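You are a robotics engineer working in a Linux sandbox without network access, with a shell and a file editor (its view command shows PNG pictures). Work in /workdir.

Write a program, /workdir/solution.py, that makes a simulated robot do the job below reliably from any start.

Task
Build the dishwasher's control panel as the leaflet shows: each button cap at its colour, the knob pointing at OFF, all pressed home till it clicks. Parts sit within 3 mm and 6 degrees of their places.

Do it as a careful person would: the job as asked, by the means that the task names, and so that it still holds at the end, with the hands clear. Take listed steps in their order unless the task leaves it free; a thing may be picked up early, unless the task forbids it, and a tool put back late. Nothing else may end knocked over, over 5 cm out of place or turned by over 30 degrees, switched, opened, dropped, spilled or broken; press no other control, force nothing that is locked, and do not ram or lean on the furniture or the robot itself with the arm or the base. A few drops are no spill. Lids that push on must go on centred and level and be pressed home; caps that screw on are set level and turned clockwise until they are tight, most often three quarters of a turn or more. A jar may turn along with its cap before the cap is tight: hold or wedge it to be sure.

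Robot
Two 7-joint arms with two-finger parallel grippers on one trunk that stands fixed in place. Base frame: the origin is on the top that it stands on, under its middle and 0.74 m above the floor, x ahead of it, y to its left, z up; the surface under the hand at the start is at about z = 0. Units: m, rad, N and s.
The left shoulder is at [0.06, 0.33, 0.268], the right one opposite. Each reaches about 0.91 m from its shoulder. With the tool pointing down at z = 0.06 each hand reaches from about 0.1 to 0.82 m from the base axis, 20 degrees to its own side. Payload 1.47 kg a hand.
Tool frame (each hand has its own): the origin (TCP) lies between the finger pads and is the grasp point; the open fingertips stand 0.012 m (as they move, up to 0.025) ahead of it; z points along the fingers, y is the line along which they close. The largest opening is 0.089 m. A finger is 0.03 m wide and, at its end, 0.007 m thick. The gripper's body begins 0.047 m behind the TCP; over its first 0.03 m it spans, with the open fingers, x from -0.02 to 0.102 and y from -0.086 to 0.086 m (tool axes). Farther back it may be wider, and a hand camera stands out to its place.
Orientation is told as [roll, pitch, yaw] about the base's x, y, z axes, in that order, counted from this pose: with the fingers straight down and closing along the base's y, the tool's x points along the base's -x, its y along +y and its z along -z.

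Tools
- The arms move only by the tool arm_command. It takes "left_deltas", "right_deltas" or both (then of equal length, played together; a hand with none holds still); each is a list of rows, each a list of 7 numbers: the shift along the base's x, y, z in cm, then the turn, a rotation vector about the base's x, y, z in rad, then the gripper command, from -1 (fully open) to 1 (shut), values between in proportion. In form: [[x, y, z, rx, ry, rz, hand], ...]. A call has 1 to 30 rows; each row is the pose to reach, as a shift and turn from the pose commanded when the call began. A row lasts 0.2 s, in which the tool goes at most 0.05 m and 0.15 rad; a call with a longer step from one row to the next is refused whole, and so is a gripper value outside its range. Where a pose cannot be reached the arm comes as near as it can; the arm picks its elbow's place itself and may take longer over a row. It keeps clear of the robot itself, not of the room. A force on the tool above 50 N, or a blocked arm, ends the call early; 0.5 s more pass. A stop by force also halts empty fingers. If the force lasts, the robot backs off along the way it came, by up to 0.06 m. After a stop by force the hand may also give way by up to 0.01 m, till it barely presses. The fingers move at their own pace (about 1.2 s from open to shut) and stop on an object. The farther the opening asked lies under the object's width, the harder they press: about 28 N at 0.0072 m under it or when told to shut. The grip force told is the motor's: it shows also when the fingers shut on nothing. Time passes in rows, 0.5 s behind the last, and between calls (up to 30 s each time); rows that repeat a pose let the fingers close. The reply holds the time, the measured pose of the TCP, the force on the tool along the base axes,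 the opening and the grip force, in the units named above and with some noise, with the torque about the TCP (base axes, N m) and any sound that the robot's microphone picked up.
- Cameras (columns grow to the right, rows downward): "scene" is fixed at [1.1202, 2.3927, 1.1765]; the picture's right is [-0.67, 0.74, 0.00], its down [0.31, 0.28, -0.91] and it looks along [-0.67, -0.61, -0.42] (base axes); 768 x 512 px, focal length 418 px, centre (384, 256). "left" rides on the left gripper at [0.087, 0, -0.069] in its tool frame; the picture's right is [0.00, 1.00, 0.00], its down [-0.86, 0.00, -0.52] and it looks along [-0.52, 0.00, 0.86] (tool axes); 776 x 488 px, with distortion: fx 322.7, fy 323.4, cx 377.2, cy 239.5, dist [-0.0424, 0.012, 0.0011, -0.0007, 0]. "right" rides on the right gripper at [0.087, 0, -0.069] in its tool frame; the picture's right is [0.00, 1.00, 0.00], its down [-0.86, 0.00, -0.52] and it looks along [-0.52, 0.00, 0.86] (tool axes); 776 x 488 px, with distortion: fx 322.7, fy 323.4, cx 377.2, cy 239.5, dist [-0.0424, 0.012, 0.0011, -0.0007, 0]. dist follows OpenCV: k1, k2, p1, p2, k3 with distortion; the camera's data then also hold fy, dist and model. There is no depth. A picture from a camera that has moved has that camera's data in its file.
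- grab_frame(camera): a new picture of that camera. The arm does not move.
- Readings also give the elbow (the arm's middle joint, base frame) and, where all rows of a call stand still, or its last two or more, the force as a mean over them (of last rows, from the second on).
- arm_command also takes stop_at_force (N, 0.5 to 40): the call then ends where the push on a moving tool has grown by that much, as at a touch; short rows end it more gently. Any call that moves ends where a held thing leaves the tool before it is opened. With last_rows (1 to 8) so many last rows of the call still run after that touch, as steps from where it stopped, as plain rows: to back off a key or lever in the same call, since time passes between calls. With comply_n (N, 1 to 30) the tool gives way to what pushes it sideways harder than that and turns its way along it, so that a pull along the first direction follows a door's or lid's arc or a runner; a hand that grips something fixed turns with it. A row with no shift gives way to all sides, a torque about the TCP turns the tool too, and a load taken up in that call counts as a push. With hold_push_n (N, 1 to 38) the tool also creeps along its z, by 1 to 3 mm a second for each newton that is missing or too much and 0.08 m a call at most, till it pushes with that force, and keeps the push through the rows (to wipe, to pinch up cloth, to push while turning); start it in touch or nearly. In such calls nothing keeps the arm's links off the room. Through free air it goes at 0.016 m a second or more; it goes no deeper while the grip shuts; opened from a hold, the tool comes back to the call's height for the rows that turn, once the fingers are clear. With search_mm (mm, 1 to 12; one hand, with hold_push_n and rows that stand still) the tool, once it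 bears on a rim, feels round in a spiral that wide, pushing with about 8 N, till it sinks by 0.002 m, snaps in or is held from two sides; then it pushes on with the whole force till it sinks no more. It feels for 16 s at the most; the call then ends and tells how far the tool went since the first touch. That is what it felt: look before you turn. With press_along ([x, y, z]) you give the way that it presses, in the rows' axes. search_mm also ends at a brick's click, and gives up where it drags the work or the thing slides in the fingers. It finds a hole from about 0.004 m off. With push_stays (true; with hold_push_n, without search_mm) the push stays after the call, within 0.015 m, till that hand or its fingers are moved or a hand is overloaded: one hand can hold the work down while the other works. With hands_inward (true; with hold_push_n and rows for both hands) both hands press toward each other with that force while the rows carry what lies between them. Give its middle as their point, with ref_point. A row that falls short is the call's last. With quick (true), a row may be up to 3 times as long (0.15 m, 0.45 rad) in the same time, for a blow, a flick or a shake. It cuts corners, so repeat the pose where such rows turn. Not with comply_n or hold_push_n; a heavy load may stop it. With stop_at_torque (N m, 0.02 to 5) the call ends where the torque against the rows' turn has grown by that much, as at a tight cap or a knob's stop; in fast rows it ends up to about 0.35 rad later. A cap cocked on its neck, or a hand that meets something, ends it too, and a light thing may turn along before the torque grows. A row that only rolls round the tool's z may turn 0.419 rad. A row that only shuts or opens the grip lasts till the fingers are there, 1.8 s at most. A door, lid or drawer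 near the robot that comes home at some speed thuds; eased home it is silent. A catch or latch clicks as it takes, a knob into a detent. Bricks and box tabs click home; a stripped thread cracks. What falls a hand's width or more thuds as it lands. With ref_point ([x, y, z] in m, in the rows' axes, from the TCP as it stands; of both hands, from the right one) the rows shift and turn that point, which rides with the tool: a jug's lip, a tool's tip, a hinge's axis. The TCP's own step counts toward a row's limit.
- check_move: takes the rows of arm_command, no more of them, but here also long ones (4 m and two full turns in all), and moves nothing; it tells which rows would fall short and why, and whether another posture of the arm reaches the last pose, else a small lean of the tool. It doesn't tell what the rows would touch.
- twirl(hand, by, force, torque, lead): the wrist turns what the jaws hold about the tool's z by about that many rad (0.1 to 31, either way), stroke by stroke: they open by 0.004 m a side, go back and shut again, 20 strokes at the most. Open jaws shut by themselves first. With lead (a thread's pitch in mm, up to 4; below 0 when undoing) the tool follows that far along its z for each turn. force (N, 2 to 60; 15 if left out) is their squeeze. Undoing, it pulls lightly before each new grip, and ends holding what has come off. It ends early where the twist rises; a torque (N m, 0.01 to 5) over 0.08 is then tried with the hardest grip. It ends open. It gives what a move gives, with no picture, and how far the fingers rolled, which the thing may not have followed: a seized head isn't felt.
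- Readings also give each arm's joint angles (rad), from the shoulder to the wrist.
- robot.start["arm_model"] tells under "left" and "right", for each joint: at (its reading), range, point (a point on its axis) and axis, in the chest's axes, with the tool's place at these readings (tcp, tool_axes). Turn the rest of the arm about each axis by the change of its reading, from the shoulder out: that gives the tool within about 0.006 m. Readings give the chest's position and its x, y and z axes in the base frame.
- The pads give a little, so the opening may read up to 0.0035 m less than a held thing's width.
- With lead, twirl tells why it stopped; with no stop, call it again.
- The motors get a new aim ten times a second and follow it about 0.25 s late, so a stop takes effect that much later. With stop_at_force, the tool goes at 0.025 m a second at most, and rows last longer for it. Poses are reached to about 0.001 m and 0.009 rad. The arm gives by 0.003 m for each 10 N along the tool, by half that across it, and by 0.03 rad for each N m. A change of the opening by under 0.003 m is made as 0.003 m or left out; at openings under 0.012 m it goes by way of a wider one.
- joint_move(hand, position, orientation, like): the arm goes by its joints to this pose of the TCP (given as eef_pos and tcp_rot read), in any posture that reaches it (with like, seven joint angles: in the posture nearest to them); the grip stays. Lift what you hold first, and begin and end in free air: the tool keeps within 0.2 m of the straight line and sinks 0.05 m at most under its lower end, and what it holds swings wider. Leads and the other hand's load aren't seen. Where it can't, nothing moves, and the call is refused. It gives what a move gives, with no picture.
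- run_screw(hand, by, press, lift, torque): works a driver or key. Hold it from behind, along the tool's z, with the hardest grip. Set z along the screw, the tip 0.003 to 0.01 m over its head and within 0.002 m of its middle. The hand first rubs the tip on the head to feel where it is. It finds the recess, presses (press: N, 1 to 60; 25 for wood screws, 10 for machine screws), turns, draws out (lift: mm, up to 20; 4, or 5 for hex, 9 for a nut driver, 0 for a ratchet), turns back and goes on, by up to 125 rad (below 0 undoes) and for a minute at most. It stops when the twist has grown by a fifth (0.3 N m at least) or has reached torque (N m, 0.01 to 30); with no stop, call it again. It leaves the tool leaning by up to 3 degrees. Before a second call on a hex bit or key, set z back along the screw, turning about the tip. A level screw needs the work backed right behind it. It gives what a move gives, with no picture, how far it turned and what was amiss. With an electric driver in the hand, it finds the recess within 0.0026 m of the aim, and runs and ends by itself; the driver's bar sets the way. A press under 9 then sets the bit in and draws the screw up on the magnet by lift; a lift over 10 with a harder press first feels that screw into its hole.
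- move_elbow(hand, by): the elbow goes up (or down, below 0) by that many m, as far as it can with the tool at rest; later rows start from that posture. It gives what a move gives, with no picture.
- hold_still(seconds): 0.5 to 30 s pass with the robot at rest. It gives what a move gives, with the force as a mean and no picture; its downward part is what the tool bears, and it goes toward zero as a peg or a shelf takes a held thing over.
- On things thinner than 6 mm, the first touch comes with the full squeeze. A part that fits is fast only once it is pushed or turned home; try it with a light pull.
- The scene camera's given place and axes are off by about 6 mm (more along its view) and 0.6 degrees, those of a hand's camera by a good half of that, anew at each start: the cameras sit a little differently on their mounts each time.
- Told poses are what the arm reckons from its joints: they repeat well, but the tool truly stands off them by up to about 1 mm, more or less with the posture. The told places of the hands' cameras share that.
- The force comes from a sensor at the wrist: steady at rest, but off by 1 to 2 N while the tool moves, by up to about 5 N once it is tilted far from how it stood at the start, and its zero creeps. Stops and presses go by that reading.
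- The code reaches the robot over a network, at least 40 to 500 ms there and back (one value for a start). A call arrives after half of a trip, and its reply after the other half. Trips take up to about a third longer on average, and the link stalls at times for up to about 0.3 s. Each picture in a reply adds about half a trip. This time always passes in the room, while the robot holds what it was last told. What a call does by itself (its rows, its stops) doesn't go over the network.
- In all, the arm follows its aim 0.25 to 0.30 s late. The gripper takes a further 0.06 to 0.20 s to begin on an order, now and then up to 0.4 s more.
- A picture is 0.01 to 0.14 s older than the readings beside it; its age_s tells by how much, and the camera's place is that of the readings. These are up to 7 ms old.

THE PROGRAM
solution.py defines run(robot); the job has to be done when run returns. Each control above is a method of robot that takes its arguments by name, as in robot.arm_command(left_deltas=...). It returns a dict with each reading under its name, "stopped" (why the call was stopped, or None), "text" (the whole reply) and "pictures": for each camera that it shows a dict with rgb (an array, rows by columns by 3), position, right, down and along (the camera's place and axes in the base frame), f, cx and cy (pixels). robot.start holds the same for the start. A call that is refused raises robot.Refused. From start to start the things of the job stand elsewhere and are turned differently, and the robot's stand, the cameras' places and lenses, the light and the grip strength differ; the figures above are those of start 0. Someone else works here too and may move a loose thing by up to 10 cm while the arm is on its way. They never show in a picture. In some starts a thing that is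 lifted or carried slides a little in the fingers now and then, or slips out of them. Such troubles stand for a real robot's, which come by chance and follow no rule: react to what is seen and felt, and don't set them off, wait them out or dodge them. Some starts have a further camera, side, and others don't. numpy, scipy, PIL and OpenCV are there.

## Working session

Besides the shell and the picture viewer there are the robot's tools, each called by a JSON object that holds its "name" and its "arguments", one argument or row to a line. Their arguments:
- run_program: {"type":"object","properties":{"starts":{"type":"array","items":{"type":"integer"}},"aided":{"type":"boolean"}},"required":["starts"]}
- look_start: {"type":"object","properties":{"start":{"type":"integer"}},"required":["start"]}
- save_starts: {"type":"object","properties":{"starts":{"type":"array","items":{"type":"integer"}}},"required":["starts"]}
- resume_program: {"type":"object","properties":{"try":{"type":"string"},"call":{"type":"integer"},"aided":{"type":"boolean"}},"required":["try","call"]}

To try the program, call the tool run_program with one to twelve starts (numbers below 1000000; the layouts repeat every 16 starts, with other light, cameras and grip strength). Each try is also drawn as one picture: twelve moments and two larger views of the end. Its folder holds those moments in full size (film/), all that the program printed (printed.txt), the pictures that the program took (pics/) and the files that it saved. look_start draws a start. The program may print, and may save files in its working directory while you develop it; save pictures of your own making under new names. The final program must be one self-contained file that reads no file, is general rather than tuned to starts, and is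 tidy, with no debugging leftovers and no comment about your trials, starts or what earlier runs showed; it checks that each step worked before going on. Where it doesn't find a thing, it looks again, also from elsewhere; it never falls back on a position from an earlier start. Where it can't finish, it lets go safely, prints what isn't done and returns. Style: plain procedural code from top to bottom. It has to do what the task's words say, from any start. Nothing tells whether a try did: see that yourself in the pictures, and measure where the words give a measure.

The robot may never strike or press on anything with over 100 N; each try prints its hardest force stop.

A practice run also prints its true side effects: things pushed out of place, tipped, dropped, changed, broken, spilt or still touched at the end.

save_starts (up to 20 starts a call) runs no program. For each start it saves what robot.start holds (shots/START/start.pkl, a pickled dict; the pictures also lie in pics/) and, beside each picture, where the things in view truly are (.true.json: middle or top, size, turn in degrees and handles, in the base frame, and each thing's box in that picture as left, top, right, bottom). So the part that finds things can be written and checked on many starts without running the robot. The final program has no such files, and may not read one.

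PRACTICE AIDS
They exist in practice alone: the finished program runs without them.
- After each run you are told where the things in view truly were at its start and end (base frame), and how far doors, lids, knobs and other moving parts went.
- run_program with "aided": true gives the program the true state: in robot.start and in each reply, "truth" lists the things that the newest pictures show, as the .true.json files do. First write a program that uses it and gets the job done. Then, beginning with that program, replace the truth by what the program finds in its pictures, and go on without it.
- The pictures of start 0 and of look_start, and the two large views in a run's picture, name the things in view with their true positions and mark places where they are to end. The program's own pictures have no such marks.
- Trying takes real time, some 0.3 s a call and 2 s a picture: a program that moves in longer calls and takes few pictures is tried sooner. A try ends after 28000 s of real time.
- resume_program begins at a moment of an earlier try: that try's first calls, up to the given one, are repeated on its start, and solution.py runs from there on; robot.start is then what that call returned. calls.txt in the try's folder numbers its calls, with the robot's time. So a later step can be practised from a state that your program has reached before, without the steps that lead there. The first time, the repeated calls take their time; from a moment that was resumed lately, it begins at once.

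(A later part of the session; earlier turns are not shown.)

{"name": "run_program", "arguments": {
  "starts": [73,74,75,76,77,78,79,80,81,82,83,84]
}}

```text
start 73: the program ran to its end; ended at 555 s after 419 calls; force stops 0; side effects: none; picture: runs/023_start73/film.png
truly, at the start (base frame, m): panel case middle [0.53, 0.185, 0.027], turned -180.0 degrees; circuit board middle [0.53, 0.305, 0.019], turned -180.0 degrees; button stem middle [0.75, 0.16, 0.026], turned -180.0 degrees; button stem middle [0.795, 0.16, 0.026], turned -180.0 degrees; button stem middle [0.84, 0.16, 0.026], turned -180.0 degrees; relay middle [0.76, 0.31, 0.018], turned -180.0 degrees; relay middle [0.81, 0.31, 0.018], turned -180.0 degrees; buzzer middle [0.76, 0.24, 0.017], turned -180.0 degrees; panel front middle [0.53, 0.055, 0.022], turned -180.0 degrees; green button cap middle [0.315, 0.31, 0.015], turned -180.0 degrees; programme knob middle [0.28, 0.235, 0.018], turned -180.0 degrees; control panel leaflet middle [0.576, -0.159, 0.133], turned -172.0 degrees; control panel board middle [0.53, 0.18, 0.009], turned -180.0 degrees
truly, at the end (base frame, m): panel case middle [0.532, 0.186, 0.027], turned -180.0 degrees; light guide middle [0.517, 0.185, 0.037], turned -180.0 degrees; panel front middle [0.532, 0.186, 0.053], turned -180.0 degrees; red button cap middle [0.488, 0.185, 0.056], turned -179.0 degrees; yellow button cap middle [0.461, 0.185, 0.056], turned -180.0 degrees; green button cap middle [0.434, 0.185, 0.056], turned -180.0 degrees; programme knob middle [0.4, 0.185, 0.058], turned -179.0 degrees; control panel board middle [0.53, 0.18, 0.009], turned -180.0 degrees; control panel leaflet middle [0.576, -0.159, 0.133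], turned -172.0 degrees
The control panel is built.

start 74: the program ran to its end; ended at 579 s after 451 calls; force stops 0; side effects: none; picture: runs/023_start74/film.png
truly, at the start (base frame, m): panel case middle [0.53, 0.185, 0.027], turned 180.0 degrees; circuit board middle [0.53, 0.305, 0.019], turned 180.0 degrees; light guide middle [0.815, 0.24, 0.023], turned 180.0 degrees; button stem middle [0.75, 0.16, 0.026], turned 180.0 degrees; button stem middle [0.795, 0.16, 0.026], turned 180.0 degrees; button stem middle [0.84, 0.16, 0.026], turned 180.0 degrees; dial shaft middle [0.305, 0.16, 0.027], turned 180.0 degrees; relay middle [0.76, 0.31, 0.018], turned 180.0 degrees; relay middle [0.81, 0.31, 0.018], turned 180.0 degrees; buzzer middle [0.76, 0.24, 0.017], turned 180.0 degrees; panel front middle [0.53, 0.055, 0.022], turned 180.0 degrees; red button cap middle [0.263, 0.31, 0.015], turned 180.0 degrees; yellow button cap middle [0.211, 0.31, 0.015], turned 180.0 degrees; green button cap middle [0.315, 0.31, 0.015], turned 180.0 degrees; programme knob middle [0.28, 0.235, 0.018], turned 180.0 degrees; control panel leaflet middle [0.58, -0.166, 0.133], turned 171.0 degrees
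truly, at the end (base frame, m): panel case middle [0.533, 0.185, 0.027], turned -180.0 degrees; circuit board middle [0.533, 0.185, 0.031], turned -180.0 degrees; light guide middle [0.519, 0.185, 0.037], turned 180.0 degrees; panel front middle [0.533, 0.185, 0.053], turned 180.0 degrees; red button cap middle [0.489, 0.185, 0.056], turned 179.0 degrees; yellow button cap middle [0.462, 0.185, 0.056], turned -164.0 degrees; green button cap middle [0.435, 0.185, 0.056], turned 180.0 degrees; programme knob middle [0.401, 0.185, 0.058], turned -180.0 degrees; control panel board middle [0.53, 0.18, 0.009], turned 180.0 degrees; control panel leaflet middle [0.58, -0.166, 0.133], turned 171.0 degrees
The control panel is built.

start 75: the program ran to its end; ended at 620 s after 433 calls; force stops 0; side effects: none; picture: runs/023_start75/film.png
truly, at the start (base frame, m): panel case middle [0.53, 0.185, 0.027], turned 180.0 degrees; circuit board middle [0.53, 0.305, 0.019], turned 180.0 degrees; button stem middle [0.75, 0.16, 0.026], turned 180.0 degrees; button stem middle [0.795, 0.16, 0.026], turned 180.0 degrees; button stem middle [0.84, 0.16, 0.026], turned 180.0 degrees; dial shaft middle [0.305, 0.16, 0.027], turned 180.0 degrees; relay middle [0.76, 0.31, 0.018], turned 180.0 degrees; relay middle [0.81, 0.31, 0.018], turned 180.0 degrees; panel front middle [0.53, 0.055, 0.022], turned 180.0 degrees; green button cap middle [0.315, 0.31, 0.015], turned 180.0 degrees; programme knob middle [0.28, 0.235, 0.018], turned 180.0 degrees; control panel leaflet middle [0.638, -0.154, 0.133], turned 176.0 degrees; control panel board middle [0.53, 0.18, 0.009], turned 180.0 degrees
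truly, at the end (base frame, m): panel case middle [0.535, 0.186, 0.027], turned 180.0 degrees; light guide middle [0.522, 0.186, 0.037], turned 180.0 degrees; panel front middle [0.535, 0.186, 0.053], turned 180.0 degrees; red button cap middle [0.491, 0.186, 0.056], turned 180.0 degrees; yellow button cap middle [0.464, 0.186, 0.056], turned 180.0 degrees; green button cap middle [0.437, 0.186, 0.056], turned 180.0 degrees; programme knob middle [0.403, 0.186, 0.058], turned 178.0 degrees; control panel board middle [0.53, 0.18, 0.009], turned 180.0 degrees; control panel leaflet middle [0.638, -0.154, 0.133], turned 176.0 degrees
The control panel is built.

start 76: the simulator could not run this start; take another

start 77: the program ran to its end; ended at 656 s after 437 calls; force stops 0; side effects: none; picture: runs/023_start77/film.png
truly, at the start (base frame, m): panel case middle [0.53, 0.185, 0.027], turned -180.0 degrees; circuit board middle [0.53, 0.305, 0.019], turned -180.0 degrees; light guide middle [0.815, 0.24, 0.023], turned -180.0 degrees; button stem middle [0.75, 0.16, 0.026], turned -180.0 degrees; button stem middle [0.795, 0.16, 0.026], turned -180.0 degrees; button stem middle [0.84, 0.16, 0.026], turned -180.0 degrees; dial shaft middle [0.305, 0.16, 0.027], turned -180.0 degrees; relay middle [0.76, 0.31, 0.018], turned -180.0 degrees; relay middle [0.81, 0.31, 0.018], turned -180.0 degrees; buzzer middle [0.76, 0.24, 0.017], turned -180.0 degrees; panel front middle [0.53, 0.055, 0.022], turned -180.0 degrees; red button cap middle [0.263, 0.31, 0.015], turned -180.0 degrees; yellow button cap middle [0.211, 0.31, 0.015], turned -180.0 degrees; green button cap middle [0.315, 0.31, 0.015], turned -180.0 degrees;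 programme knob middle [0.28, 0.235, 0.018], turned -180.0 degrees; control panel leaflet middle [0.537, -0.15, 0.133], turned 180.0 degrees
truly, at the end (base frame, m): panel case middle [0.534, 0.186, 0.027], turned 180.0 degrees; circuit board middle [0.534, 0.186, 0.031], turned 180.0 degrees; light guide middle [0.52, 0.186, 0.037], turned 180.0 degrees; panel front middle [0.534, 0.186, 0.053], turned -180.0 degrees; red button cap middle [0.49, 0.186, 0.056], turned -170.0 degrees; yellow button cap middle [0.463, 0.186, 0.056], turned 180.0 degrees; green button cap middle [0.436, 0.186, 0.056], turned -180.0 degrees; programme knob middle [0.402, 0.186, 0.058], turned -180.0 degrees; control panel board middle [0.53, 0.18, 0.009], turned -180.0 degrees; control panel leaflet middle [0.537, -0.15, 0.133], turned 180.0 degrees
The control panel is built.

start 78: the simulator could not run this start; take another

start 79: the program ran to its end; ended at 618 s after 420 calls; force stops 0; side effects: none; picture: runs/023_start79/film.png
truly, at the start (base frame, m): panel case middle [0.53, 0.185, 0.027], turned 180.0 degrees; circuit board middle [0.53, 0.305, 0.019], turned 180.0 degrees; light guide middle [0.815, 0.24, 0.023], turned 180.0 degrees; button stem middle [0.75, 0.16, 0.026], turned 180.0 degrees; button stem middle [0.795, 0.16, 0.026], turned 180.0 degrees; button stem middle [0.84, 0.16, 0.026], turned 180.0 degrees; dial shaft middle [0.305, 0.16, 0.027], turned 180.0 degrees; relay middle [0.76, 0.31, 0.018], turned 180.0 degrees; relay middle [0.81, 0.31, 0.018], turned 180.0 degrees; buzzer middle [0.76, 0.24, 0.017], turned 180.0 degrees; panel front middle [0.53, 0.055, 0.022], turned 180.0 degrees; red button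 cap middle [0.263, 0.31, 0.015], turned 180.0 degrees; green button cap middle [0.315, 0.31, 0.015], turned 180.0 degrees; programme knob middle [0.28, 0.235, 0.018], turned 180.0 degrees; control panel leaflet middle [0.594, -0.166, 0.133], turned -170.0 degrees; control panel board middle [0.53, 0.18, 0.009], turned 180.0 degrees
truly, at the end (base frame, m): panel case middle [0.531, 0.186, 0.027], turned 180.0 degrees; light guide middle [0.517, 0.187, 0.037], turned 180.0 degrees; panel front middle [0.531, 0.186, 0.053], turned 180.0 degrees; red button cap middle [0.487, 0.186, 0.056], turned 180.0 degrees; yellow button cap middle [0.46, 0.186, 0.056], turned 180.0 degrees; green button cap middle [0.433, 0.186, 0.056], turned 179.0 degrees; programme knob middle [0.399, 0.186, 0.058], turned -179.0 degrees; control panel board middle [0.53, 0.18, 0.009], turned -180.0 degrees; control panel leaflet middle [0.594, -0.166, 0.133], turned -170.0 degrees
The control panel is built.

start 80: the program ran to its end; ended at 538 s after 427 calls; force stops 0; side effects: none; picture: runs/023_start80/film.png
truly, at the start (base frame, m): panel case middle [0.53, 0.185, 0.027], turned 180.0 degrees; circuit board middle [0.53, 0.305, 0.019], turned 180.0 degrees; button stem middle [0.75, 0.16, 0.026], turned 180.0 degrees; button stem middle [0.795, 0.16, 0.026], turned 180.0 degrees; button stem middle [0.84, 0.16, 0.026], turned 180.0 degrees; dial shaft middle [0.305, 0.16, 0.027], turned 180.0 degrees; relay middle [0.76, 0.31, 0.018], turned 180.0 degrees; relay middle [0.81, 0.31, 0.018], turned 180.0 degrees; panel front middle [0.53, 0.055, 0.022], turned 180.0 degrees; green button cap middle [0.315, 0.31, 0.015], turned 180.0 degrees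; programme knob middle [0.28, 0.235, 0.018], turned 180.0 degrees; control panel leaflet middle [0.557, -0.155, 0.133], turned -179.0 degrees; control panel board middle [0.53, 0.18, 0.009], turned 180.0 degrees
truly, at the end (base frame, m): panel case middle [0.534, 0.186, 0.027], turned -180.0 degrees; circuit board middle [0.533, 0.187, 0.031], turned -180.0 degrees; light guide middle [0.519, 0.186, 0.037], turned -180.0 degrees; panel front middle [0.534, 0.186, 0.053], turned -180.0 degrees; red button cap middle [0.49, 0.186, 0.056], turned -180.0 degrees; yellow button cap middle [0.463, 0.186, 0.056], turned -180.0 degrees; green button cap middle [0.436, 0.186, 0.056], turned -179.0 degrees; programme knob middle [0.402, 0.185, 0.058], turned -179.0 degrees; control panel board middle [0.53, 0.18, 0.009], turned 180.0 degrees; control panel leaflet middle [0.557, -0.155, 0.133], turned -179.0 degrees
The control panel is built.

start 81: the simulator could not run this start; take another

start 82: the program ran to its end; ended at 664 s after 436 calls; force stops 0; side effects: none; picture: runs/023_start82/film.png
truly, at the start (base frame, m): panel case middle [0.53, 0.185, 0.027], turned 180.0 degrees; circuit board middle [0.53, 0.305, 0.019], turned 180.0 degrees; light guide middle [0.815, 0.24, 0.023], turned 180.0 degrees; button stem middle [0.75, 0.16, 0.026], turned 180.0 degrees; button stem middle [0.795, 0.16, 0.026], turned 180.0 degrees; button stem middle [0.84, 0.16, 0.026], turned 180.0 degrees; relay middle [0.76, 0.31, 0.018], turned 180.0 degrees; relay middle [0.81, 0.31, 0.018], turned 180.0 degrees; buzzer middle [0.76, 0.24, 0.017], turned 180.0 degrees; panel front middle [0.53, 0.055, 0.022], turned 180.0 degrees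; green button cap middle [0.315, 0.31, 0.015], turned 180.0 degrees; programme knob middle [0.28, 0.235, 0.018], turned 180.0 degrees; control panel leaflet middle [0.573, -0.162, 0.133], turned -175.0 degrees; control panel board middle [0.53, 0.18, 0.009], turned 180.0 degrees
truly, at the end (base frame, m): panel case middle [0.532, 0.189, 0.027], turned -180.0 degrees; light guide middle [0.519, 0.189, 0.037], turned -180.0 degrees; panel front middle [0.532, 0.189, 0.053], turned -180.0 degrees; red button cap middle [0.488, 0.189, 0.056], turned -179.0 degrees; yellow button cap middle [0.461, 0.189, 0.056], turned -179.0 degrees; green button cap middle [0.434, 0.189, 0.056], turned -180.0 degrees; programme knob middle [0.4, 0.188, 0.058], turned 180.0 degrees; control panel board middle [0.53, 0.18, 0.009], turned -180.0 degrees; control panel leaflet middle [0.573, -0.162, 0.133], turned -175.0 degrees
The control panel is built.

start 83: the program ran to its end; ended at 523 s after 403 calls; force stops 0; side effects: none; picture: runs/023_start83/film.png
truly, at the start (base frame, m): panel case middle [0.53, 0.185, 0.027], turned -180.0 degrees; circuit board middle [0.53, 0.305, 0.019], turned -180.0 degrees; light guide middle [0.815, 0.24, 0.023], turned -180.0 degrees; button stem middle [0.75, 0.16, 0.026], turned -180.0 degrees; button stem middle [0.795, 0.16, 0.026], turned -180.0 degrees; button stem middle [0.84, 0.16, 0.026], turned -180.0 degrees; dial shaft middle [0.305, 0.16, 0.027], turned -180.0 degrees; relay middle [0.76, 0.31, 0.018], turned -180.0 degrees; relay middle [0.81, 0.31, 0.018], turned -180.0 degrees; buzzer middle [0.76, 0.24, 0.017], turned -180.0 degrees; panel front middle [0.53, 0.055, 0.022], turned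 -180.0 degrees; red button cap middle [0.263, 0.31, 0.015], turned -180.0 degrees; yellow button cap middle [0.211, 0.31, 0.015], turned -180.0 degrees; green button cap middle [0.315, 0.31, 0.015], turned -180.0 degrees; programme knob middle [0.28, 0.235, 0.018], turned -180.0 degrees; control panel leaflet middle [0.558, -0.168, 0.133], turned -175.0 degrees
truly, at the end (base frame, m): panel case middle [0.532, 0.185, 0.027], turned -180.0 degrees; circuit board middle [0.532, 0.185, 0.031], turned -180.0 degrees; light guide middle [0.518, 0.185, 0.037], turned -180.0 degrees; panel front middle [0.532, 0.185, 0.053], turned -180.0 degrees; red button cap middle [0.488, 0.184, 0.056], turned 180.0 degrees; yellow button cap middle [0.461, 0.184, 0.056], turned -180.0 degrees; green button cap middle [0.434, 0.184, 0.056], turned -180.0 degrees; programme knob middle [0.4, 0.184, 0.058], turned -180.0 degrees; control panel board middle [0.53, 0.18, 0.009], turned -180.0 degrees; control panel leaflet middle [0.558, -0.168, 0.133], turned -175.0 degrees
The control panel is built.

start 84: the program ran to its end; ended at 697 s after 420 calls; force stops 0; side effects: none; picture: runs/023_start84/film.png
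truly, at the start (base frame, m): panel case middle [0.53, 0.185, 0.027], turned -180.0 degrees; circuit board middle [0.53, 0.305, 0.019], turned -180.0 degrees; light guide middle [0.815, 0.24, 0.023], turned -180.0 degrees; button stem middle [0.75, 0.16, 0.026], turned -180.0 degrees; button stem middle [0.795, 0.16, 0.026], turned -180.0 degrees; button stem middle [0.84, 0.16, 0.026], turned -180.0 degrees; dial shaft middle [0.305, 0.16, 0.027], turned -180.0 degrees; relay middle [0.76, 0.31, 0.018], turned -180.0 degrees; relay middle [0.81, 0.31, 0.018], turned -180.0 degrees; panel front middle [0.53, 0.055, 0.022], turned -180.0 degrees; green button cap middle [0.315, 0.31, 0.015], turned -180.0 degrees; programme knob middle [0.28, 0.235, 0.018], turned -180.0 degrees; control panel leaflet middle [0.616, -0.165, 0.133], turned 173.0 degrees; control panel board middle [0.53, 0.18, 0.009], turned -180.0 degrees
truly, at the end (base frame, m): panel case middle [0.532, 0.187, 0.027], turned 180.0 degrees; circuit board middle [0.532, 0.186, 0.031], turned 180.0 degrees; light guide middle [0.518, 0.186, 0.037], turned 180.0 degrees; panel front middle [0.532, 0.187, 0.053], turned 180.0 degrees; red button cap middle [0.488, 0.187, 0.056], turned 180.0 degrees; yellow button cap middle [0.461, 0.187, 0.056], turned -180.0 degrees; green button cap middle [0.434, 0.187, 0.056], turned 180.0 degrees; programme knob middle [0.4, 0.187, 0.058], turned 180.0 degrees; control panel board middle [0.53, 0.18, 0.009], turned -180.0 degrees; control panel leaflet middle [0.616, -0.165, 0.133], turned 173.0 degrees
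The control panel is built.
```

```bash
cd /workdir && python3 summ.py runs/023* | cut -c1-150; grep -c pad_offset main.py solution.py
```

```text
023_start73 #419 t555 The control panel is built.
     circuit board, 0: L78 7N #33 t62 arm 9 7 (548.6 186.0 51.7) F [0.1, 0.4, 
023_start74 #451 t579 The control panel is built.
     light guide, -14: L218 hold change [-1.0, 0.0, 3.3, 0.0, 0.0, 0.0]
     front, 0: L505 7N #304 t399 arm 5 7 (553.6 185.5 77.3) F [0.1, 0.2
     yellow cap, -71: L604 7N #369 t479 arm 6 7 (464.5 185.3 85.6) F [-0.1, 0.
023_start75 #433 t620 The control panel is built.
     dial shaft, -132: L440 7N #259 t385 arm 7 7 (399.4 184.9 65.9) F [-0.8, 0.
     red cap, -44: L539 7N #321 t466 arm 6 7 (489.2 185.6 84.4) F [-0.2, 0.
023_start77 #437 t656 The control panel is built.
     front, 0: #272 t410 arm 5  (551.5 55.2 65.4) F [0.2, -0.7, 0.5] o0.0  stopped in row 5 (left hand): the held thing left the tool;
     front, 0: L470 put_aside  = [P(529.1 55.2 8.9 y0.0 p0.0), False]
     front, 0: L478 find_askew  = P(529.7 55.9 9.0 y-0.2 p-0.0 r0.1)
     front, 0: L506 7N #296 t451 arm 5 7 (553.5 185.0 77.4) F [0.0, -0.
     red cap, -44: #314 t478 arm 3  (262.2 310.4 108.6) F [0.5, -0.2, 0.6] o0.0  stopped in row 3 (left hand): the held thing left the tool;
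     red cap, -44: L537 put_aside  = [P(262.8 310.4 8.9 y0.0 p0.0), False]
     red cap, -44: L556 find_small  = [red cap, P(259.6 310.8 8.9 y0.0 p0.0)]
023_start79 #420 t618 The control panel is built.
     circuit board, 0: L58 close_in  = None
     circuit board, 0: L65 find_long  = P(557.8 317.5 8.6 y-0.2 p0.0)
     circuit board, 0: L94 7N #43 t80 arm 9 7 (548.7 184.9 50.5) F [-0.3, 0.1,
023_start80 #427 t538 The control panel is built.
     relay, 119: L137 7N #75 t104 arm 4 7 (646.7 187.3 58.1) F [0.1, 0.6,
     front, 0: L507 7N #306 t384 arm 5 7 (553.0 186.7 77.4) F [-0.1, 0.
023_start82 #436 t664 The control panel is built.
023_start83 #403 t523 The control panel is built.
023_start84 #420 t697 The control panel is built.
main.py:3
solution.py:3
```

{"name": "run_program", "arguments": {
  "starts": [85,86,87,88,89,90,91,92,93,94,95,96]
}}

```text
start 85: the program ran to its end; ended at 561 s after 414 calls; force stops 0; side effects: none; picture: runs/024_start85/film.png
truly, at the start (base frame, m): panel case middle [0.53, 0.185, 0.027], turned -180.0 degrees; circuit board middle [0.53, 0.305, 0.019], turned -180.0 degrees; light guide middle [0.815, 0.24, 0.023], turned -180.0 degrees; button stem middle [0.75, 0.16, 0.026], turned -180.0 degrees; button stem middle [0.795, 0.16, 0.026], turned -180.0 degrees; button stem middle [0.84, 0.16, 0.026], turned -180.0 degrees; dial shaft middle [0.305, 0.16, 0.027], turned -180.0 degrees; relay middle [0.76, 0.31, 0.018], turned -180.0 degrees; relay middle [0.81, 0.31, 0.018], turned -180.0 degrees; buzzer middle [0.76, 0.24, 0.017], turned -180.0 degrees; panel front middle [0.53, 0.055, 0.022], turned -180.0 degrees; red button cap middle [0.263, 0.31, 0.015], turned -180.0 degrees; yellow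 button cap middle [0.211, 0.31, 0.015], turned -180.0 degrees; green button cap middle [0.315, 0.31, 0.015], turned -180.0 degrees; programme knob middle [0.28, 0.235, 0.018], turned -180.0 degrees; control panel leaflet middle [0.572, -0.149, 0.133], turned 177.0 degrees
truly, at the end (base frame, m): panel case middle [0.532, 0.188, 0.027], turned 180.0 degrees; circuit board middle [0.532, 0.188, 0.031], turned 179.0 degrees; light guide middle [0.518, 0.188, 0.037], turned 179.0 degrees; panel front middle [0.532, 0.188, 0.053], turned 180.0 degrees; red button cap middle [0.488, 0.188, 0.056], turned 180.0 degrees; yellow button cap middle [0.461, 0.188, 0.056], turned -180.0 degrees; green button cap middle [0.434, 0.188, 0.056], turned 180.0 degrees; programme knob middle [0.4, 0.189, 0.058], turned -180.0 degrees; control panel board middle [0.53, 0.18, 0.009], turned -180.0 degrees; control panel leaflet middle [0.572, -0.149, 0.133], turned 177.0 degrees
The control panel is built.

start 86: the program ran to its end; ended at 533 s after 408 calls; force stops 0; side effects: none; picture: runs/024_start86/film.png
truly, at the start (base frame, m): panel case middle [0.53, 0.185, 0.027], turned -180.0 degrees; circuit board middle [0.53, 0.305, 0.019], turned -180.0 degrees; light guide middle [0.815, 0.24, 0.023], turned -180.0 degrees; button stem middle [0.75, 0.16, 0.026], turned -180.0 degrees; button stem middle [0.795, 0.16, 0.026], turned -180.0 degrees; button stem middle [0.84, 0.16, 0.026], turned -180.0 degrees; dial shaft middle [0.305, 0.16, 0.027], turned -180.0 degrees; relay middle [0.76, 0.31, 0.018], turned -180.0 degrees; relay middle [0.81, 0.31, 0.018], turned -180.0 degrees; buzzer middle [0.76, 0.24, 0.017], turned -180.0 degrees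; panel front middle [0.53, 0.055, 0.022], turned -180.0 degrees; red button cap middle [0.263, 0.31, 0.015], turned -180.0 degrees; yellow button cap middle [0.211, 0.31, 0.015], turned -180.0 degrees; green button cap middle [0.315, 0.31, 0.015], turned -180.0 degrees; programme knob middle [0.28, 0.235, 0.018], turned -180.0 degrees; control panel leaflet middle [0.651, -0.155, 0.133], turned 173.0 degrees
truly, at the end (base frame, m): panel case middle [0.533, 0.187, 0.027], turned 180.0 degrees; circuit board middle [0.533, 0.187, 0.031], turned 180.0 degrees; light guide middle [0.519, 0.187, 0.037], turned 179.0 degrees; panel front middle [0.533, 0.187, 0.053], turned 180.0 degrees; red button cap middle [0.489, 0.187, 0.056], turned 180.0 degrees; yellow button cap middle [0.462, 0.187, 0.056], turned 180.0 degrees; green button cap middle [0.435, 0.187, 0.056], turned 180.0 degrees; programme knob middle [0.401, 0.188, 0.058], turned 180.0 degrees; control panel board middle [0.53, 0.18, 0.009], turned -180.0 degrees; control panel leaflet middle [0.651, -0.155, 0.133], turned 173.0 degrees
The control panel is built.

start 87: the program ran to its end; ended at 568 s after 420 calls; force stops 0; side effects: none; picture: runs/024_start87/film.png
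truly, at the start (base frame, m): panel case middle [0.53, 0.185, 0.027], turned 180.0 degrees; circuit board middle [0.53, 0.305, 0.019], turned 180.0 degrees; light guide middle [0.815, 0.24, 0.023], turned 180.0 degrees; button stem middle [0.75, 0.16, 0.026], turned 180.0 degrees; button stem middle [0.795, 0.16, 0.026], turned 180.0 degrees; button stem middle [0.84, 0.16, 0.026], turned 180.0 degrees; dial shaft middle [0.305, 0.16, 0.027], turned 180.0 degrees; relay middle [0.76, 0.31, 0.018], turned 180.0 degrees; relay middle [0.81, 0.31, 0.018], turned 180.0 degrees; buzzer middle [0.76, 0.24, 0.017], turned 180.0 degrees; panel front middle [0.53, 0.055, 0.022], turned 180.0 degrees; red button cap middle [0.263, 0.31, 0.015], turned 180.0 degrees; green button cap middle [0.315, 0.31, 0.015], turned 180.0 degrees; programme knob middle [0.28, 0.235, 0.018], turned 180.0 degrees; control panel leaflet middle [0.566, -0.167, 0.133], turned 175.0 degrees; control panel board middle [0.53, 0.18, 0.009], turned 180.0 degrees
truly, at the end (base frame, m): panel case middle [0.534, 0.185, 0.027], turned 180.0 degrees; circuit board middle [0.534, 0.185, 0.031], turned -180.0 degrees; light guide middle [0.52, 0.185, 0.037], turned -180.0 degrees; panel front middle [0.534, 0.185, 0.053], turned -180.0 degrees; red button cap middle [0.49, 0.185, 0.056], turned -180.0 degrees; yellow button cap middle [0.463, 0.185, 0.056], turned -121.0 degrees; green button cap middle [0.436, 0.185, 0.056], turned 180.0 degrees; programme knob middle [0.402, 0.185, 0.058], turned -179.0 degrees; control panel board middle [0.53, 0.18, 0.009], turned -180.0 degrees; control panel leaflet middle [0.566, -0.167, 0.133], turned 175.0 degrees
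The control panel is built.

start 88: the program ran to its end; ended at 583 s after 433 calls; force stops 0; side effects: none; picture: runs/024_start88/film.png
truly, at the start (base frame, m): panel case middle [0.53, 0.185, 0.027], turned 180.0 degrees; circuit board middle [0.53, 0.305, 0.019], turned 180.0 degrees; light guide middle [0.815, 0.24, 0.023], turned 180.0 degrees; button stem middle [0.75, 0.16, 0.026], turned 180.0 degrees; button stem middle [0.795, 0.16, 0.026], turned 180.0 degrees; button stem middle [0.84, 0.16, 0.026], turned 180.0 degrees; dial shaft middle [0.305, 0.16, 0.027], turned 180.0 degrees; relay middle [0.76, 0.31, 0.018], turned 180.0 degrees; relay middle [0.81, 0.31, 0.018], turned 180.0 degrees; buzzer middle [0.76, 0.24, 0.017], turned 180.0 degrees; panel front middle [0.53, 0.055, 0.022], turned 180.0 degrees; red button cap middle [0.263, 0.31, 0.015], turned 180.0 degrees; green button cap middle [0.315, 0.31, 0.015], turned 180.0 degrees; programme knob middle [0.28, 0.235, 0.018], turned 180.0 degrees; control panel leaflet middle [0.587, -0.163, 0.133], turned -179.0 degrees; control panel board middle [0.53, 0.18, 0.009], turned 180.0 degrees
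truly, at the end (base frame, m): panel case middle [0.534, 0.184, 0.027], turned -180.0 degrees; circuit board middle [0.535, 0.183, 0.031], turned -180.0 degrees; light guide middle [0.522, 0.183, 0.037], turned -180.0 degrees; panel front middle [0.534, 0.184, 0.053], turned -180.0 degrees; red button cap middle [0.49, 0.183, 0.056], turned -180.0 degrees; yellow button cap middle [0.463, 0.183, 0.056], turned -180.0 degrees; green button cap middle [0.436, 0.183, 0.056], turned -180.0 degrees; programme knob middle [0.402, 0.183, 0.058], turned -179.0 degrees; control panel board middle [0.53, 0.18, 0.009], turned -180.0 degrees; control panel leaflet middle [0.587, -0.163, 0.133], turned -179.0 degrees
The control panel is built.

start 89: the program ran to its end; ended at 563 s after 392 calls; force stops 0; side effects: none; picture: runs/024_start89/film.png
truly, at the start (base frame, m): panel case middle [0.53, 0.185, 0.027], turned 180.0 degrees; circuit board middle [0.53, 0.305, 0.019], turned 180.0 degrees; light guide middle [0.815, 0.24, 0.023], turned 180.0 degrees; button stem middle [0.75, 0.16, 0.026], turned 180.0 degrees; button stem middle [0.795, 0.16, 0.026], turned 180.0 degrees; button stem middle [0.84, 0.16, 0.026], turned 180.0 degrees; dial shaft middle [0.305, 0.16, 0.027], turned 180.0 degrees; relay middle [0.76, 0.31, 0.018], turned 180.0 degrees; relay middle [0.81, 0.31, 0.018], turned 180.0 degrees; buzzer middle [0.76, 0.24, 0.017], turned 180.0 degrees; panel front middle [0.53, 0.055, 0.022], turned 180.0 degrees; red button cap middle [0.263, 0.31, 0.015], turned 180.0 degrees; green button cap middle [0.315, 0.31, 0.015], turned 180.0 degrees; programme knob middle [0.28, 0.235, 0.018], turned 180.0 degrees; control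 panel leaflet middle [0.576, -0.159, 0.133], turned -172.0 degrees; control panel board middle [0.53, 0.18, 0.009], turned 180.0 degrees
truly, at the end (base frame, m): panel case middle [0.533, 0.185, 0.027], turned -180.0 degrees; light guide middle [0.52, 0.184, 0.037], turned -180.0 degrees; panel front middle [0.533, 0.185, 0.053], turned -180.0 degrees; red button cap middle [0.489, 0.185, 0.056], turned -179.0 degrees; yellow button cap middle [0.462, 0.185, 0.056], turned -179.0 degrees; green button cap middle [0.435, 0.185, 0.056], turned -180.0 degrees; programme knob middle [0.401, 0.185, 0.058], turned -180.0 degrees; control panel board middle [0.53, 0.18, 0.009], turned -180.0 degrees; control panel leaflet middle [0.576, -0.159, 0.133], turned -172.0 degrees
The control panel is built.

start 90: the program ran to its end; ended at 750 s after 505 calls; force stops 0; side effects: none; picture: runs/024_start90/film.png
truly, at the start (base frame, m): panel case middle [0.53, 0.185, 0.027], turned -180.0 degrees; circuit board middle [0.53, 0.305, 0.019], turned -180.0 degrees; light guide middle [0.815, 0.24, 0.023], turned -180.0 degrees; button stem middle [0.75, 0.16, 0.026], turned -180.0 degrees; button stem middle [0.795, 0.16, 0.026], turned -180.0 degrees; button stem middle [0.84, 0.16, 0.026], turned -180.0 degrees; dial shaft middle [0.305, 0.16, 0.027], turned -180.0 degrees; relay middle [0.76, 0.31, 0.018], turned -180.0 degrees; relay middle [0.81, 0.31, 0.018], turned -180.0 degrees; buzzer middle [0.76, 0.24, 0.017], turned -180.0 degrees; panel front middle [0.53, 0.055, 0.022], turned -180.0 degrees; red button cap middle [0.263, 0.31, 0.015], turned -180.0 degrees; yellow button cap middle [0.211, 0.31, 0.015], turned -180.0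 degrees; green button cap middle [0.315, 0.31, 0.015], turned -180.0 degrees; programme knob middle [0.28, 0.235, 0.018], turned -180.0 degrees; control panel leaflet middle [0.58, -0.166, 0.133], turned 171.0 degrees
truly, at the end (base frame, m): panel case middle [0.532, 0.185, 0.027], turned 180.0 degrees; light guide middle [0.517, 0.185, 0.037], turned 180.0 degrees; panel front middle [0.532, 0.185, 0.053], turned 180.0 degrees; red button cap middle [0.488, 0.185, 0.056], turned 180.0 degrees; yellow button cap middle [0.461, 0.185, 0.056], turned 180.0 degrees; green button cap middle [0.434, 0.185, 0.056], turned -177.0 degrees; programme knob middle [0.4, 0.185, 0.058], turned -178.0 degrees; control panel board middle [0.53, 0.18, 0.009], turned -180.0 degrees; control panel leaflet middle [0.58, -0.166, 0.133], turned 171.0 degrees
The control panel is built.

start 91: the program ran to its end; ended at 638 s after 410 calls; force stops 0; side effects: none; picture: runs/024_start91/film.png
truly, at the start (base frame, m): panel case middle [0.53, 0.185, 0.027], turned -180.0 degrees; circuit board middle [0.53, 0.305, 0.019], turned -180.0 degrees; light guide middle [0.815, 0.24, 0.023], turned -180.0 degrees; button stem middle [0.75, 0.16, 0.026], turned -180.0 degrees; button stem middle [0.795, 0.16, 0.026], turned -180.0 degrees; button stem middle [0.84, 0.16, 0.026], turned -180.0 degrees; dial shaft middle [0.305, 0.16, 0.027], turned -180.0 degrees; relay middle [0.76, 0.31, 0.018], turned -180.0 degrees; relay middle [0.81, 0.31, 0.018], turned -180.0 degrees; buzzer middle [0.76, 0.24, 0.017], turned -180.0 degrees; panel front middle [0.53, 0.055, 0.022], turned -180.0 degrees; red button cap middle [0.263, 0.31, 0.015], turned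 -180.0 degrees; yellow button cap middle [0.211, 0.31, 0.015], turned -180.0 degrees; green button cap middle [0.315, 0.31, 0.015], turned -180.0 degrees; programme knob middle [0.28, 0.235, 0.018], turned -180.0 degrees; control panel board middle [0.53, 0.18, 0.009], turned -180.0 degrees
truly, at the end (base frame, m): panel case middle [0.531, 0.185, 0.027], turned -180.0 degrees; circuit board middle [0.531, 0.185, 0.031], turned -180.0 degrees; light guide middle [0.518, 0.185, 0.037], turned -180.0 degrees; panel front middle [0.531, 0.185, 0.053], turned -180.0 degrees; red button cap middle [0.487, 0.185, 0.056], turned 180.0 degrees; yellow button cap middle [0.46, 0.185, 0.056], turned 180.0 degrees; green button cap middle [0.433, 0.185, 0.056], turned -180.0 degrees; programme knob middle [0.399, 0.185, 0.058], turned -180.0 degrees; control panel board middle [0.53, 0.18, 0.009], turned -180.0 degrees; control panel leaflet middle [0.638, -0.154, 0.133], turned 176.0 degrees
The control panel is built.

start 92: the program ran to its end; ended at 767 s after 511 calls; force stops 0; side effects: none; picture: runs/024_start92/film.png
truly, at the start (base frame, m): panel case middle [0.53, 0.185, 0.027], turned 180.0 degrees; circuit board middle [0.53, 0.305, 0.019], turned 180.0 degrees; light guide middle [0.815, 0.24, 0.023], turned 180.0 degrees; button stem middle [0.75, 0.16, 0.026], turned 180.0 degrees; button stem middle [0.795, 0.16, 0.026], turned 180.0 degrees; button stem middle [0.84, 0.16, 0.026], turned 180.0 degrees; dial shaft middle [0.305, 0.16, 0.027], turned 180.0 degrees; relay middle [0.76, 0.31, 0.018], turned 180.0 degrees; relay middle [0.81, 0.31, 0.018], turned 180.0 degrees; buzzer middle [0.76, 0.24, 0.017], turned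 180.0 degrees; panel front middle [0.53, 0.055, 0.022], turned 180.0 degrees; green button cap middle [0.315, 0.31, 0.015], turned 180.0 degrees; programme knob middle [0.28, 0.235, 0.018], turned 180.0 degrees; control panel leaflet middle [0.418, -0.154, 0.133], turned -178.0 degrees; control panel board middle [0.53, 0.18, 0.009], turned 180.0 degrees; cleaning kit board middle [0.53, -0.04, -0.103], turned 180.0 degrees
truly, at the end (base frame, m): panel case middle [0.534, 0.186, 0.027], turned 180.0 degrees; light guide middle [0.52, 0.185, 0.037], turned -180.0 degrees; panel front middle [0.534, 0.186, 0.053], turned 180.0 degrees; red button cap middle [0.49, 0.186, 0.056], turned 180.0 degrees; yellow button cap middle [0.463, 0.186, 0.056], turned -180.0 degrees; green button cap middle [0.436, 0.186, 0.056], turned 180.0 degrees; programme knob middle [0.402, 0.186, 0.058], turned 180.0 degrees; control panel board middle [0.53, 0.18, 0.009], turned 180.0 degrees; control panel leaflet middle [0.418, -0.154, 0.133], turned -178.0 degrees; cleaning kit board middle [0.53, -0.04, -0.103], turned 180.0 degrees
The control panel is built.

start 93: the simulator could not run this start; take another

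start 94: the simulator could not run this start; take another

start 95: the program ran to its end; ended at 635 s after 400 calls; force stops 0; side effects: none; picture: runs/024_start95/film.png
truly, at the start (base frame, m): panel case middle [0.53, 0.185, 0.027], turned 180.0 degrees; circuit board middle [0.53, 0.305, 0.019], turned 180.0 degrees; light guide middle [0.815, 0.24, 0.023], turned 180.0 degrees; button stem middle [0.75, 0.16, 0.026], turned 180.0 degrees; button stem middle [0.795, 0.16, 0.026], turned 180.0 degrees; button stem middle [0.84, 0.16, 0.026], turned 180.0 degrees; relay middle [0.76, 0.31, 0.018], turned 180.0 degrees; relay middle [0.81, 0.31, 0.018], turned 180.0 degrees; buzzer middle [0.76, 0.24, 0.017], turned 180.0 degrees; panel front middle [0.53, 0.055, 0.022], turned 180.0 degrees; programme knob middle [0.28, 0.235, 0.018], turned 180.0 degrees; control panel leaflet middle [0.594, -0.166, 0.133], turned -170.0 degrees; control panel board middle [0.53, 0.18, 0.009], turned 180.0 degrees
truly, at the end (base frame, m): panel case middle [0.532, 0.186, 0.027], turned 180.0 degrees; circuit board middle [0.532, 0.186, 0.031], turned -180.0 degrees; light guide middle [0.518, 0.186, 0.037], turned -180.0 degrees; relay middle [0.651, 0.186, 0.032], turned -180.0 degrees; relay middle [0.618, 0.186, 0.032], turned -179.0 degrees; panel front middle [0.532, 0.186, 0.053], turned 180.0 degrees; red button cap middle [0.488, 0.186, 0.056], turned -180.0 degrees; yellow button cap middle [0.461, 0.186, 0.056], turned -179.0 degrees; green button cap middle [0.434, 0.186, 0.056], turned 180.0 degrees; programme knob middle [0.4, 0.186, 0.058], turned 179.0 degrees; control panel board middle [0.53, 0.18, 0.009], turned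 -180.0 degrees; control panel leaflet middle [0.594, -0.166, 0.133], turned -170.0 degrees
The control panel is built.

start 96: the program ran to its end; ended at 583 s after 414 calls; force stops 0; side effects: none; picture: runs/024_start96/film.png
truly, at the start (base frame, m): panel case middle [0.53, 0.185, 0.027], turned 180.0 degrees; circuit board middle [0.53, 0.305, 0.019], turned 180.0 degrees; light guide middle [0.815, 0.24, 0.023], turned 180.0 degrees; button stem middle [0.75, 0.16, 0.026], turned 180.0 degrees; button stem middle [0.795, 0.16, 0.026], turned 180.0 degrees; button stem middle [0.84, 0.16, 0.026], turned 180.0 degrees; dial shaft middle [0.305, 0.16, 0.027], turned 180.0 degrees; relay middle [0.76, 0.31, 0.018], turned 180.0 degrees; relay middle [0.81, 0.31, 0.018], turned 180.0 degrees; buzzer middle [0.76, 0.24, 0.017], turned 180.0 degrees; panel front middle [0.53, 0.055, 0.022], turned 180.0 degrees; red button cap middle [0.263, 0.31, 0.015], turned 180.0 degrees; green button cap middle [0.315, 0.31, 0.015], turned 180.0 degrees; programme knob middle [0.28, 0.235, 0.018], turned 180.0 degrees; control panel leaflet middle [0.557, -0.155, 0.133], turned -179.0 degrees; control panel board middle [0.53, 0.18, 0.009], turned 180.0 degrees
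truly, at the end (base frame, m): panel case middle [0.533, 0.185, 0.027], turned -180.0 degrees; circuit board middle [0.533, 0.185, 0.031], turned -180.0 degrees; light guide middle [0.519, 0.185, 0.037], turned -180.0 degrees; relay middle [0.652, 0.186, 0.032], turned -180.0 degrees; relay middle [0.619, 0.185, 0.032], turned -180.0 degrees; panel front middle [0.533, 0.185, 0.053], turned -180.0 degrees; red button cap middle [0.489, 0.185, 0.056], turned -180.0 degrees; yellow button cap middle [0.462, 0.185, 0.056], turned -180.0 degrees; green button cap middle [0.435, 0.185, 0.056], turned 180.0 degrees; programme knob middle [0.401, 0.185, 0.058], turned 180.0 degrees; control panel board middle [0.53, 0.18, 0.009], turned -180.0 degrees; control panel leaflet middle [0.557, -0.155, 0.133], turned -179.0 degrees
The control panel is built.
```

```bash
cd /workdir && python3 summ.py runs/024* | cut -c1-150
```

```text
024_start85 #414 t561 The control panel is built.
024_start86 #408 t533 The control panel is built.
     circuit board, 0: L58 close_in  = None
     circuit board, 0: L65 find_long  = P(577.0 268.1 9.2 y-0.5 p0.0)
024_start87 #420 t568 The control panel is built.
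     dial shaft, -132: L426 track False
     front, 0: L482 7N #281 t380 arm 4 7 (553.5 185.0 76.4) F [0.1, 0.0
     yellow cap, -71: L554 grip  = None
     yellow cap, -71: L572 find_small  = [yellow cap, P(164.1 223.2 8.2 y0.0 p0.0)]
024_start88 #433 t583 The control panel is built.
     buzzer, 54: L252 close_in  = None
     buzzer, 54: L270 find_small  = [buzzer, P(850.1 223.5 8.7 y-1.6 p0.0)]
     knob, -132: L693 hold change [0.0, 0.0, 0.0, 1.9, 0.0, 0.2]
024_start89 #392 t563 The control panel is built.
024_start90 #505 t750 The control panel is built.
     relay, 86: #98 t150 arm 6  (656.8 217.0 116.7) F [-0.4, 0.1, -0.2] o0.0  stopped in row 5 (left hand): the held thing left the tool;
     relay, 86: L176 put_aside  = [P(664.4 217.0 10.4 y0.0 p0.0), False]
     relay, 86: L192 find_small  = [relay lying, P(664.6 262.0 10.4 y18.8 p0.0)]
     relay, 86: L213 put_aside  = [P(600.5 320.4 10.4 y0.0 p0.0), True]
     relay, 86: L214 tip_over [, relay lying, P(600.5 320.4 10.4 y0.0 p0.0)]
     relay, 86: L241 find_small  = [relay, P(595.3 320.5 10.4 y0.4 p0.0)]
     stem, -71: L463 7N #280 t430 arm 6 7 (452.4 184.9 67.8) F [-0.6, 0.
     green cap, -98: L713 close_in  = None
     green cap, -98: L731 find_small  = [green cap, P(265.3 323.9 10.4 y138.8 p0.0)]
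     knob, -132: L795 hold change [0.0, 0.0, 0.0, 2.7, 0.0, 0.0]
024_start91 #410 t638 The control panel is built.
     circuit board, 0: L78 7N #33 t66 arm 9 7 (549.0 185.3 51.7) F [-0.4, 0.3,
024_start92 #511 t767 The control panel is built.
     circuit board, 0: L58 close_in  = None
     circuit board, 0: L65 find_long  = P(568.0 274.2 9.3 y-0.2 p0.0)
     circuit board, 0: #34 t61 arm 1  (548.6 305.2 112.6) F [0.0, 0.2, -0.1] o0.0  stopped in row 1 (left hand): the held thing left the tool;
     circuit board, 0: L87 put_aside  = [P(530.2 305.2 9.3 y-0.0 p0.0), False]
     circuit board, 0: L95 find_askew  = P(530.7 305.6 9.3 y-0.9 p-0.1 r0.4)
     stem, -98: #239 t365 arm 11  (813.3 161.5 115.3) F [-0.4, 0.9, -0.7] o0.0  stopped in row 1 (left hand): the held thing left the tool;
     stem, -98: L421 put_aside  = [P(821.5 161.5 9.3 y0.2 p0.0), False]
     stem, -98: L439 find_small  = [stem, P(839.2 160.5 9.3 y0.0 p0.0)]
     dial shaft, -132: #285 t432 arm 3  (399.0 186.6 112.7) F [0.0, 0.4, 0.1] o0.0  stopped in row 3 (left hand): the held thing left the tool;
     dial shaft, -132: L505 put_aside  = [P(399.3 186.6 9.3 y-0.0 p0.0), False]
     dial shaft, -132: L530 examine  = None
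     dial shaft, -132: L543 find_small  = [dial shaft lying, P(327.6 167.8 9.3 y9.2 p0.0)]
     dial shaft, -132: L564 put_aside  = [P(600.1 320.9 9.3 y-0.0 p0.0), True]
     dial shaft, -132: L565 tip_over [, dial shaft lying, P(600.1 320.9 9.3 y-0.0 p0.0)]
     dial shaft, -132: L598 find_small  = [dial shaft, P(598.5 321.2 9.3 y0.0 p0.0)]
024_start95 #400 t635 The control panel is built.
     relay, 86: L176 7N #97 t161 arm 4 7 (609.4 185.4 60.1) F [0.4, -0.1
024_start96 #414 t582 The control panel is built.
```

```bash
cd /workdir && cp main.py main_v9.py && cat exp11.py && cat buildx.sh && cat summ.py && grep -h "held thing left" runs/01[1259]*/log.txt runs/02[1-4]*/log.txt | cut -c1-75
```

```text
DROP = ("light guide", "buzzer", "stem", "dial shaft", "red cap", "green cap", "knob")
FRACTION = (0.35, 1.15)
_lower, _fit, _INJ = lower_into_place, fit_part, {}


def lower_into_place(robot, name, x, hold):
    if name not in DROP or (name, x) in _INJ or (name == "stem" and x != -71):
        return _lower(robot, name, x, hold)
    rng = _INJ.setdefault("rng", np.random.default_rng(int(abs(robot.start["pictures"]["scene"]["position"][0]) * 1e6)))
    f = _INJ[name, x] = rng.uniform(*FRACTION)
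    place, turn = tool_for(hold, place_on_work(name, x))
    top, start = at_carry_height(place, turn), ARM["place"].copy()
    _log("INJECT", name, round(f, 2))
    if f < 1:
        move(robot, start + max(f - 0.25, 0) * (top - start), turn)
        ARM["opening"] = ARM["width"] + 0.01
        move(robot, start + f * (top - start), turn, step=0.03)
    else:
        move(robot, top, turn)
        move(robot, top + (f - 1) * 5 * (place + HOVER * UP - top) + rng.normal(0, 0.002, 3))
        set_opening(robot, ARM["width"] + 0.01)
    set_opening(robot, 0)
    return False, hold


def fit_part(robot, name, x):
    done = _fit(robot, name, x)
    if not done:
        print("FAILED", name, x)
        withdraw(robot)
    return done or name not in LONG
#!/bin/bash
cd /workdir
cat main.py $1 > solution.py
echo 'TRACED = "take_view measure spot track_work check_hold calibrate find_long find_askew find_small examine best_stance stands_on_its_top survey locate_work close_in grip pick_up put_aside lower_into_place press_home look_in_place fit_part tip_over".split()' >> solution.py
cat hook.py >> solution.py
python3 -c "import ast;ast.parse(open('solution.py').read())"
import sys,re,glob
for d in sys.argv[1:]:
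    L=open(d+'/log.txt').read().split('\n'); out=[]; part=''; nm=0; lo=1
    for i,l in enumerate(L):
        t=l.strip()
        if t.startswith('> fit_part'): part=t[14:-1].replace('.400','').replace('.500','').replace('.200',''); nt=0; op=None; pushes=0
        if 'left the tool' in t or ('stopped' in t and 'force on the tool changed' not in t): out.append(f'{part}: {t[:150]}')
        if re.match(r'< (close_in|grip|pick_up|find_long|find_small|examine|lower_into_place|press_home|fit_part|locate_work|look_in_place|survey|stand_up|recover|inspect)\s+= (None|False)',t): out.append(f'{part}: L{i+1} {t[2:]}')
        if t.startswith('< track_work') and 'False' in t: out.append(f'{part}: L{i+1} track False')
        if t.startswith(("< find_","< put_aside","> tip_over")) and 'None' not in t: out.append(f'{part}: L{i+1} {t[2:]}')
        if t.startswith('< check_hold'):
            g=re.findall(r'\[\(([-\d. ]+)\), R\[([-\d. ]+)\]\]',t)
            if len(g)==2:
                a,b=[[float(x) for x in (p+' '+q).split()] for p,q in g]
                df=[round((y-x+180)%360-180,1) for x,y in zip(a,b)]
                if max(map(abs,df))>1.5: out.append(f'{part}: L{i+1} hold change {df}')
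        if t.startswith('> lower_into'): nt=0
        if re.search(r'arm \d+ 7 ',t): out.append(f'{part}: L{i+1} 7N {t[:48]}')
        if t.startswith('INJECT'): out.append(t)
        if 'Traceback' in t: out.append('CRASH '+L[-2])
    last=[l for l in L if re.match(r'\s*#\d+ t',l)][-1].split()[:2]
    print(d.split('/')[-1],*last,open(d+'/printed.txt').read().strip()[-80:])
    for o in out: print('    ',o)
      #58 t98 arm 3  (801.7 311.4 116.5) F [0.0, 0.1, 0.5] o0.0  stopped in
      #208 t303 arm 3  (578.3 306.2 112.2) F [0.4, 0.0, -0.4] o0.0  stopped
      #57 t91 arm 3  (802.5 311.3 113.6) F [0.1, -0.4, 0.0] o0.0  stopped i
      #77 t105 arm 3  (757.2 311.1 115.0) F [0.0, 0.5, -0.1] o0.0  stopped 
      #25 t50 arm 3  (547.3 305.1 112.2) F [0.5, 0.4, 0.0] o0.0  stopped in
      #368 t522 arm 3  (551.4 56.3 112.4) F [0.5, 0.7, -0.3] o0.0  stopped 
    #39 t63 arm 4  (547.6 185.1 111.4) F [0.1, -0.2, 0.0] o0.0  stopped in 
      #25 t47 arm 3  (547.9 305.1 65.4) F [-0.5, 0.1, 0.1] o0.0  stopped in
      #297 t408 arm 5  (552.1 55.7 66.0) F [-0.1, -0.1, -1.0] o0.0  stopped
      #27 t49 arm 5  (548.3 305.5 59.1) F [-0.1, 0.2, -0.4] o0.0  stopped i
      #374 t486 arm 8  (322.8 311.4 111.7) F [-0.1, -0.6, 0.0] o0.0  stoppe
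      #289 t394 arm 4  (552.0 54.8 66.8) F [0.2, 0.4, 0.0] o0.0  stopped in
      #385 t551 arm 3  (280.6 237.1 63.4) F [-0.1, 0.5, -0.2] o0.0  stopped
    #354 t529 arm 5  (428.0 192.0 112.6) F [0.4, -0.4, -0.8] o0.0  stopped 
      #272 t410 arm 5  (551.5 55.2 65.4) F [0.2, -0.7, 0.5] o0.0  stopped i
      #314 t478 arm 3  (262.2 310.4 108.6) F [0.5, -0.2, 0.6] o0.0  stopped
    #98 t150 arm 6  (656.8 217.0 116.7) F [-0.4, 0.1, -0.2] o0.0  stopped i
    #34 t61 arm 1  (548.6 305.2 112.6) F [0.0, 0.2, -0.1] o0.0  stopped in 
    #239 t365 arm 11  (813.3 161.5 115.3) F [-0.4, 0.9, -0.7] o0.0  stopped
    #285 t432 arm 3  (399.0 186.6 112.7) F [0.0, 0.4, 0.1] o0.0  stopped in
```

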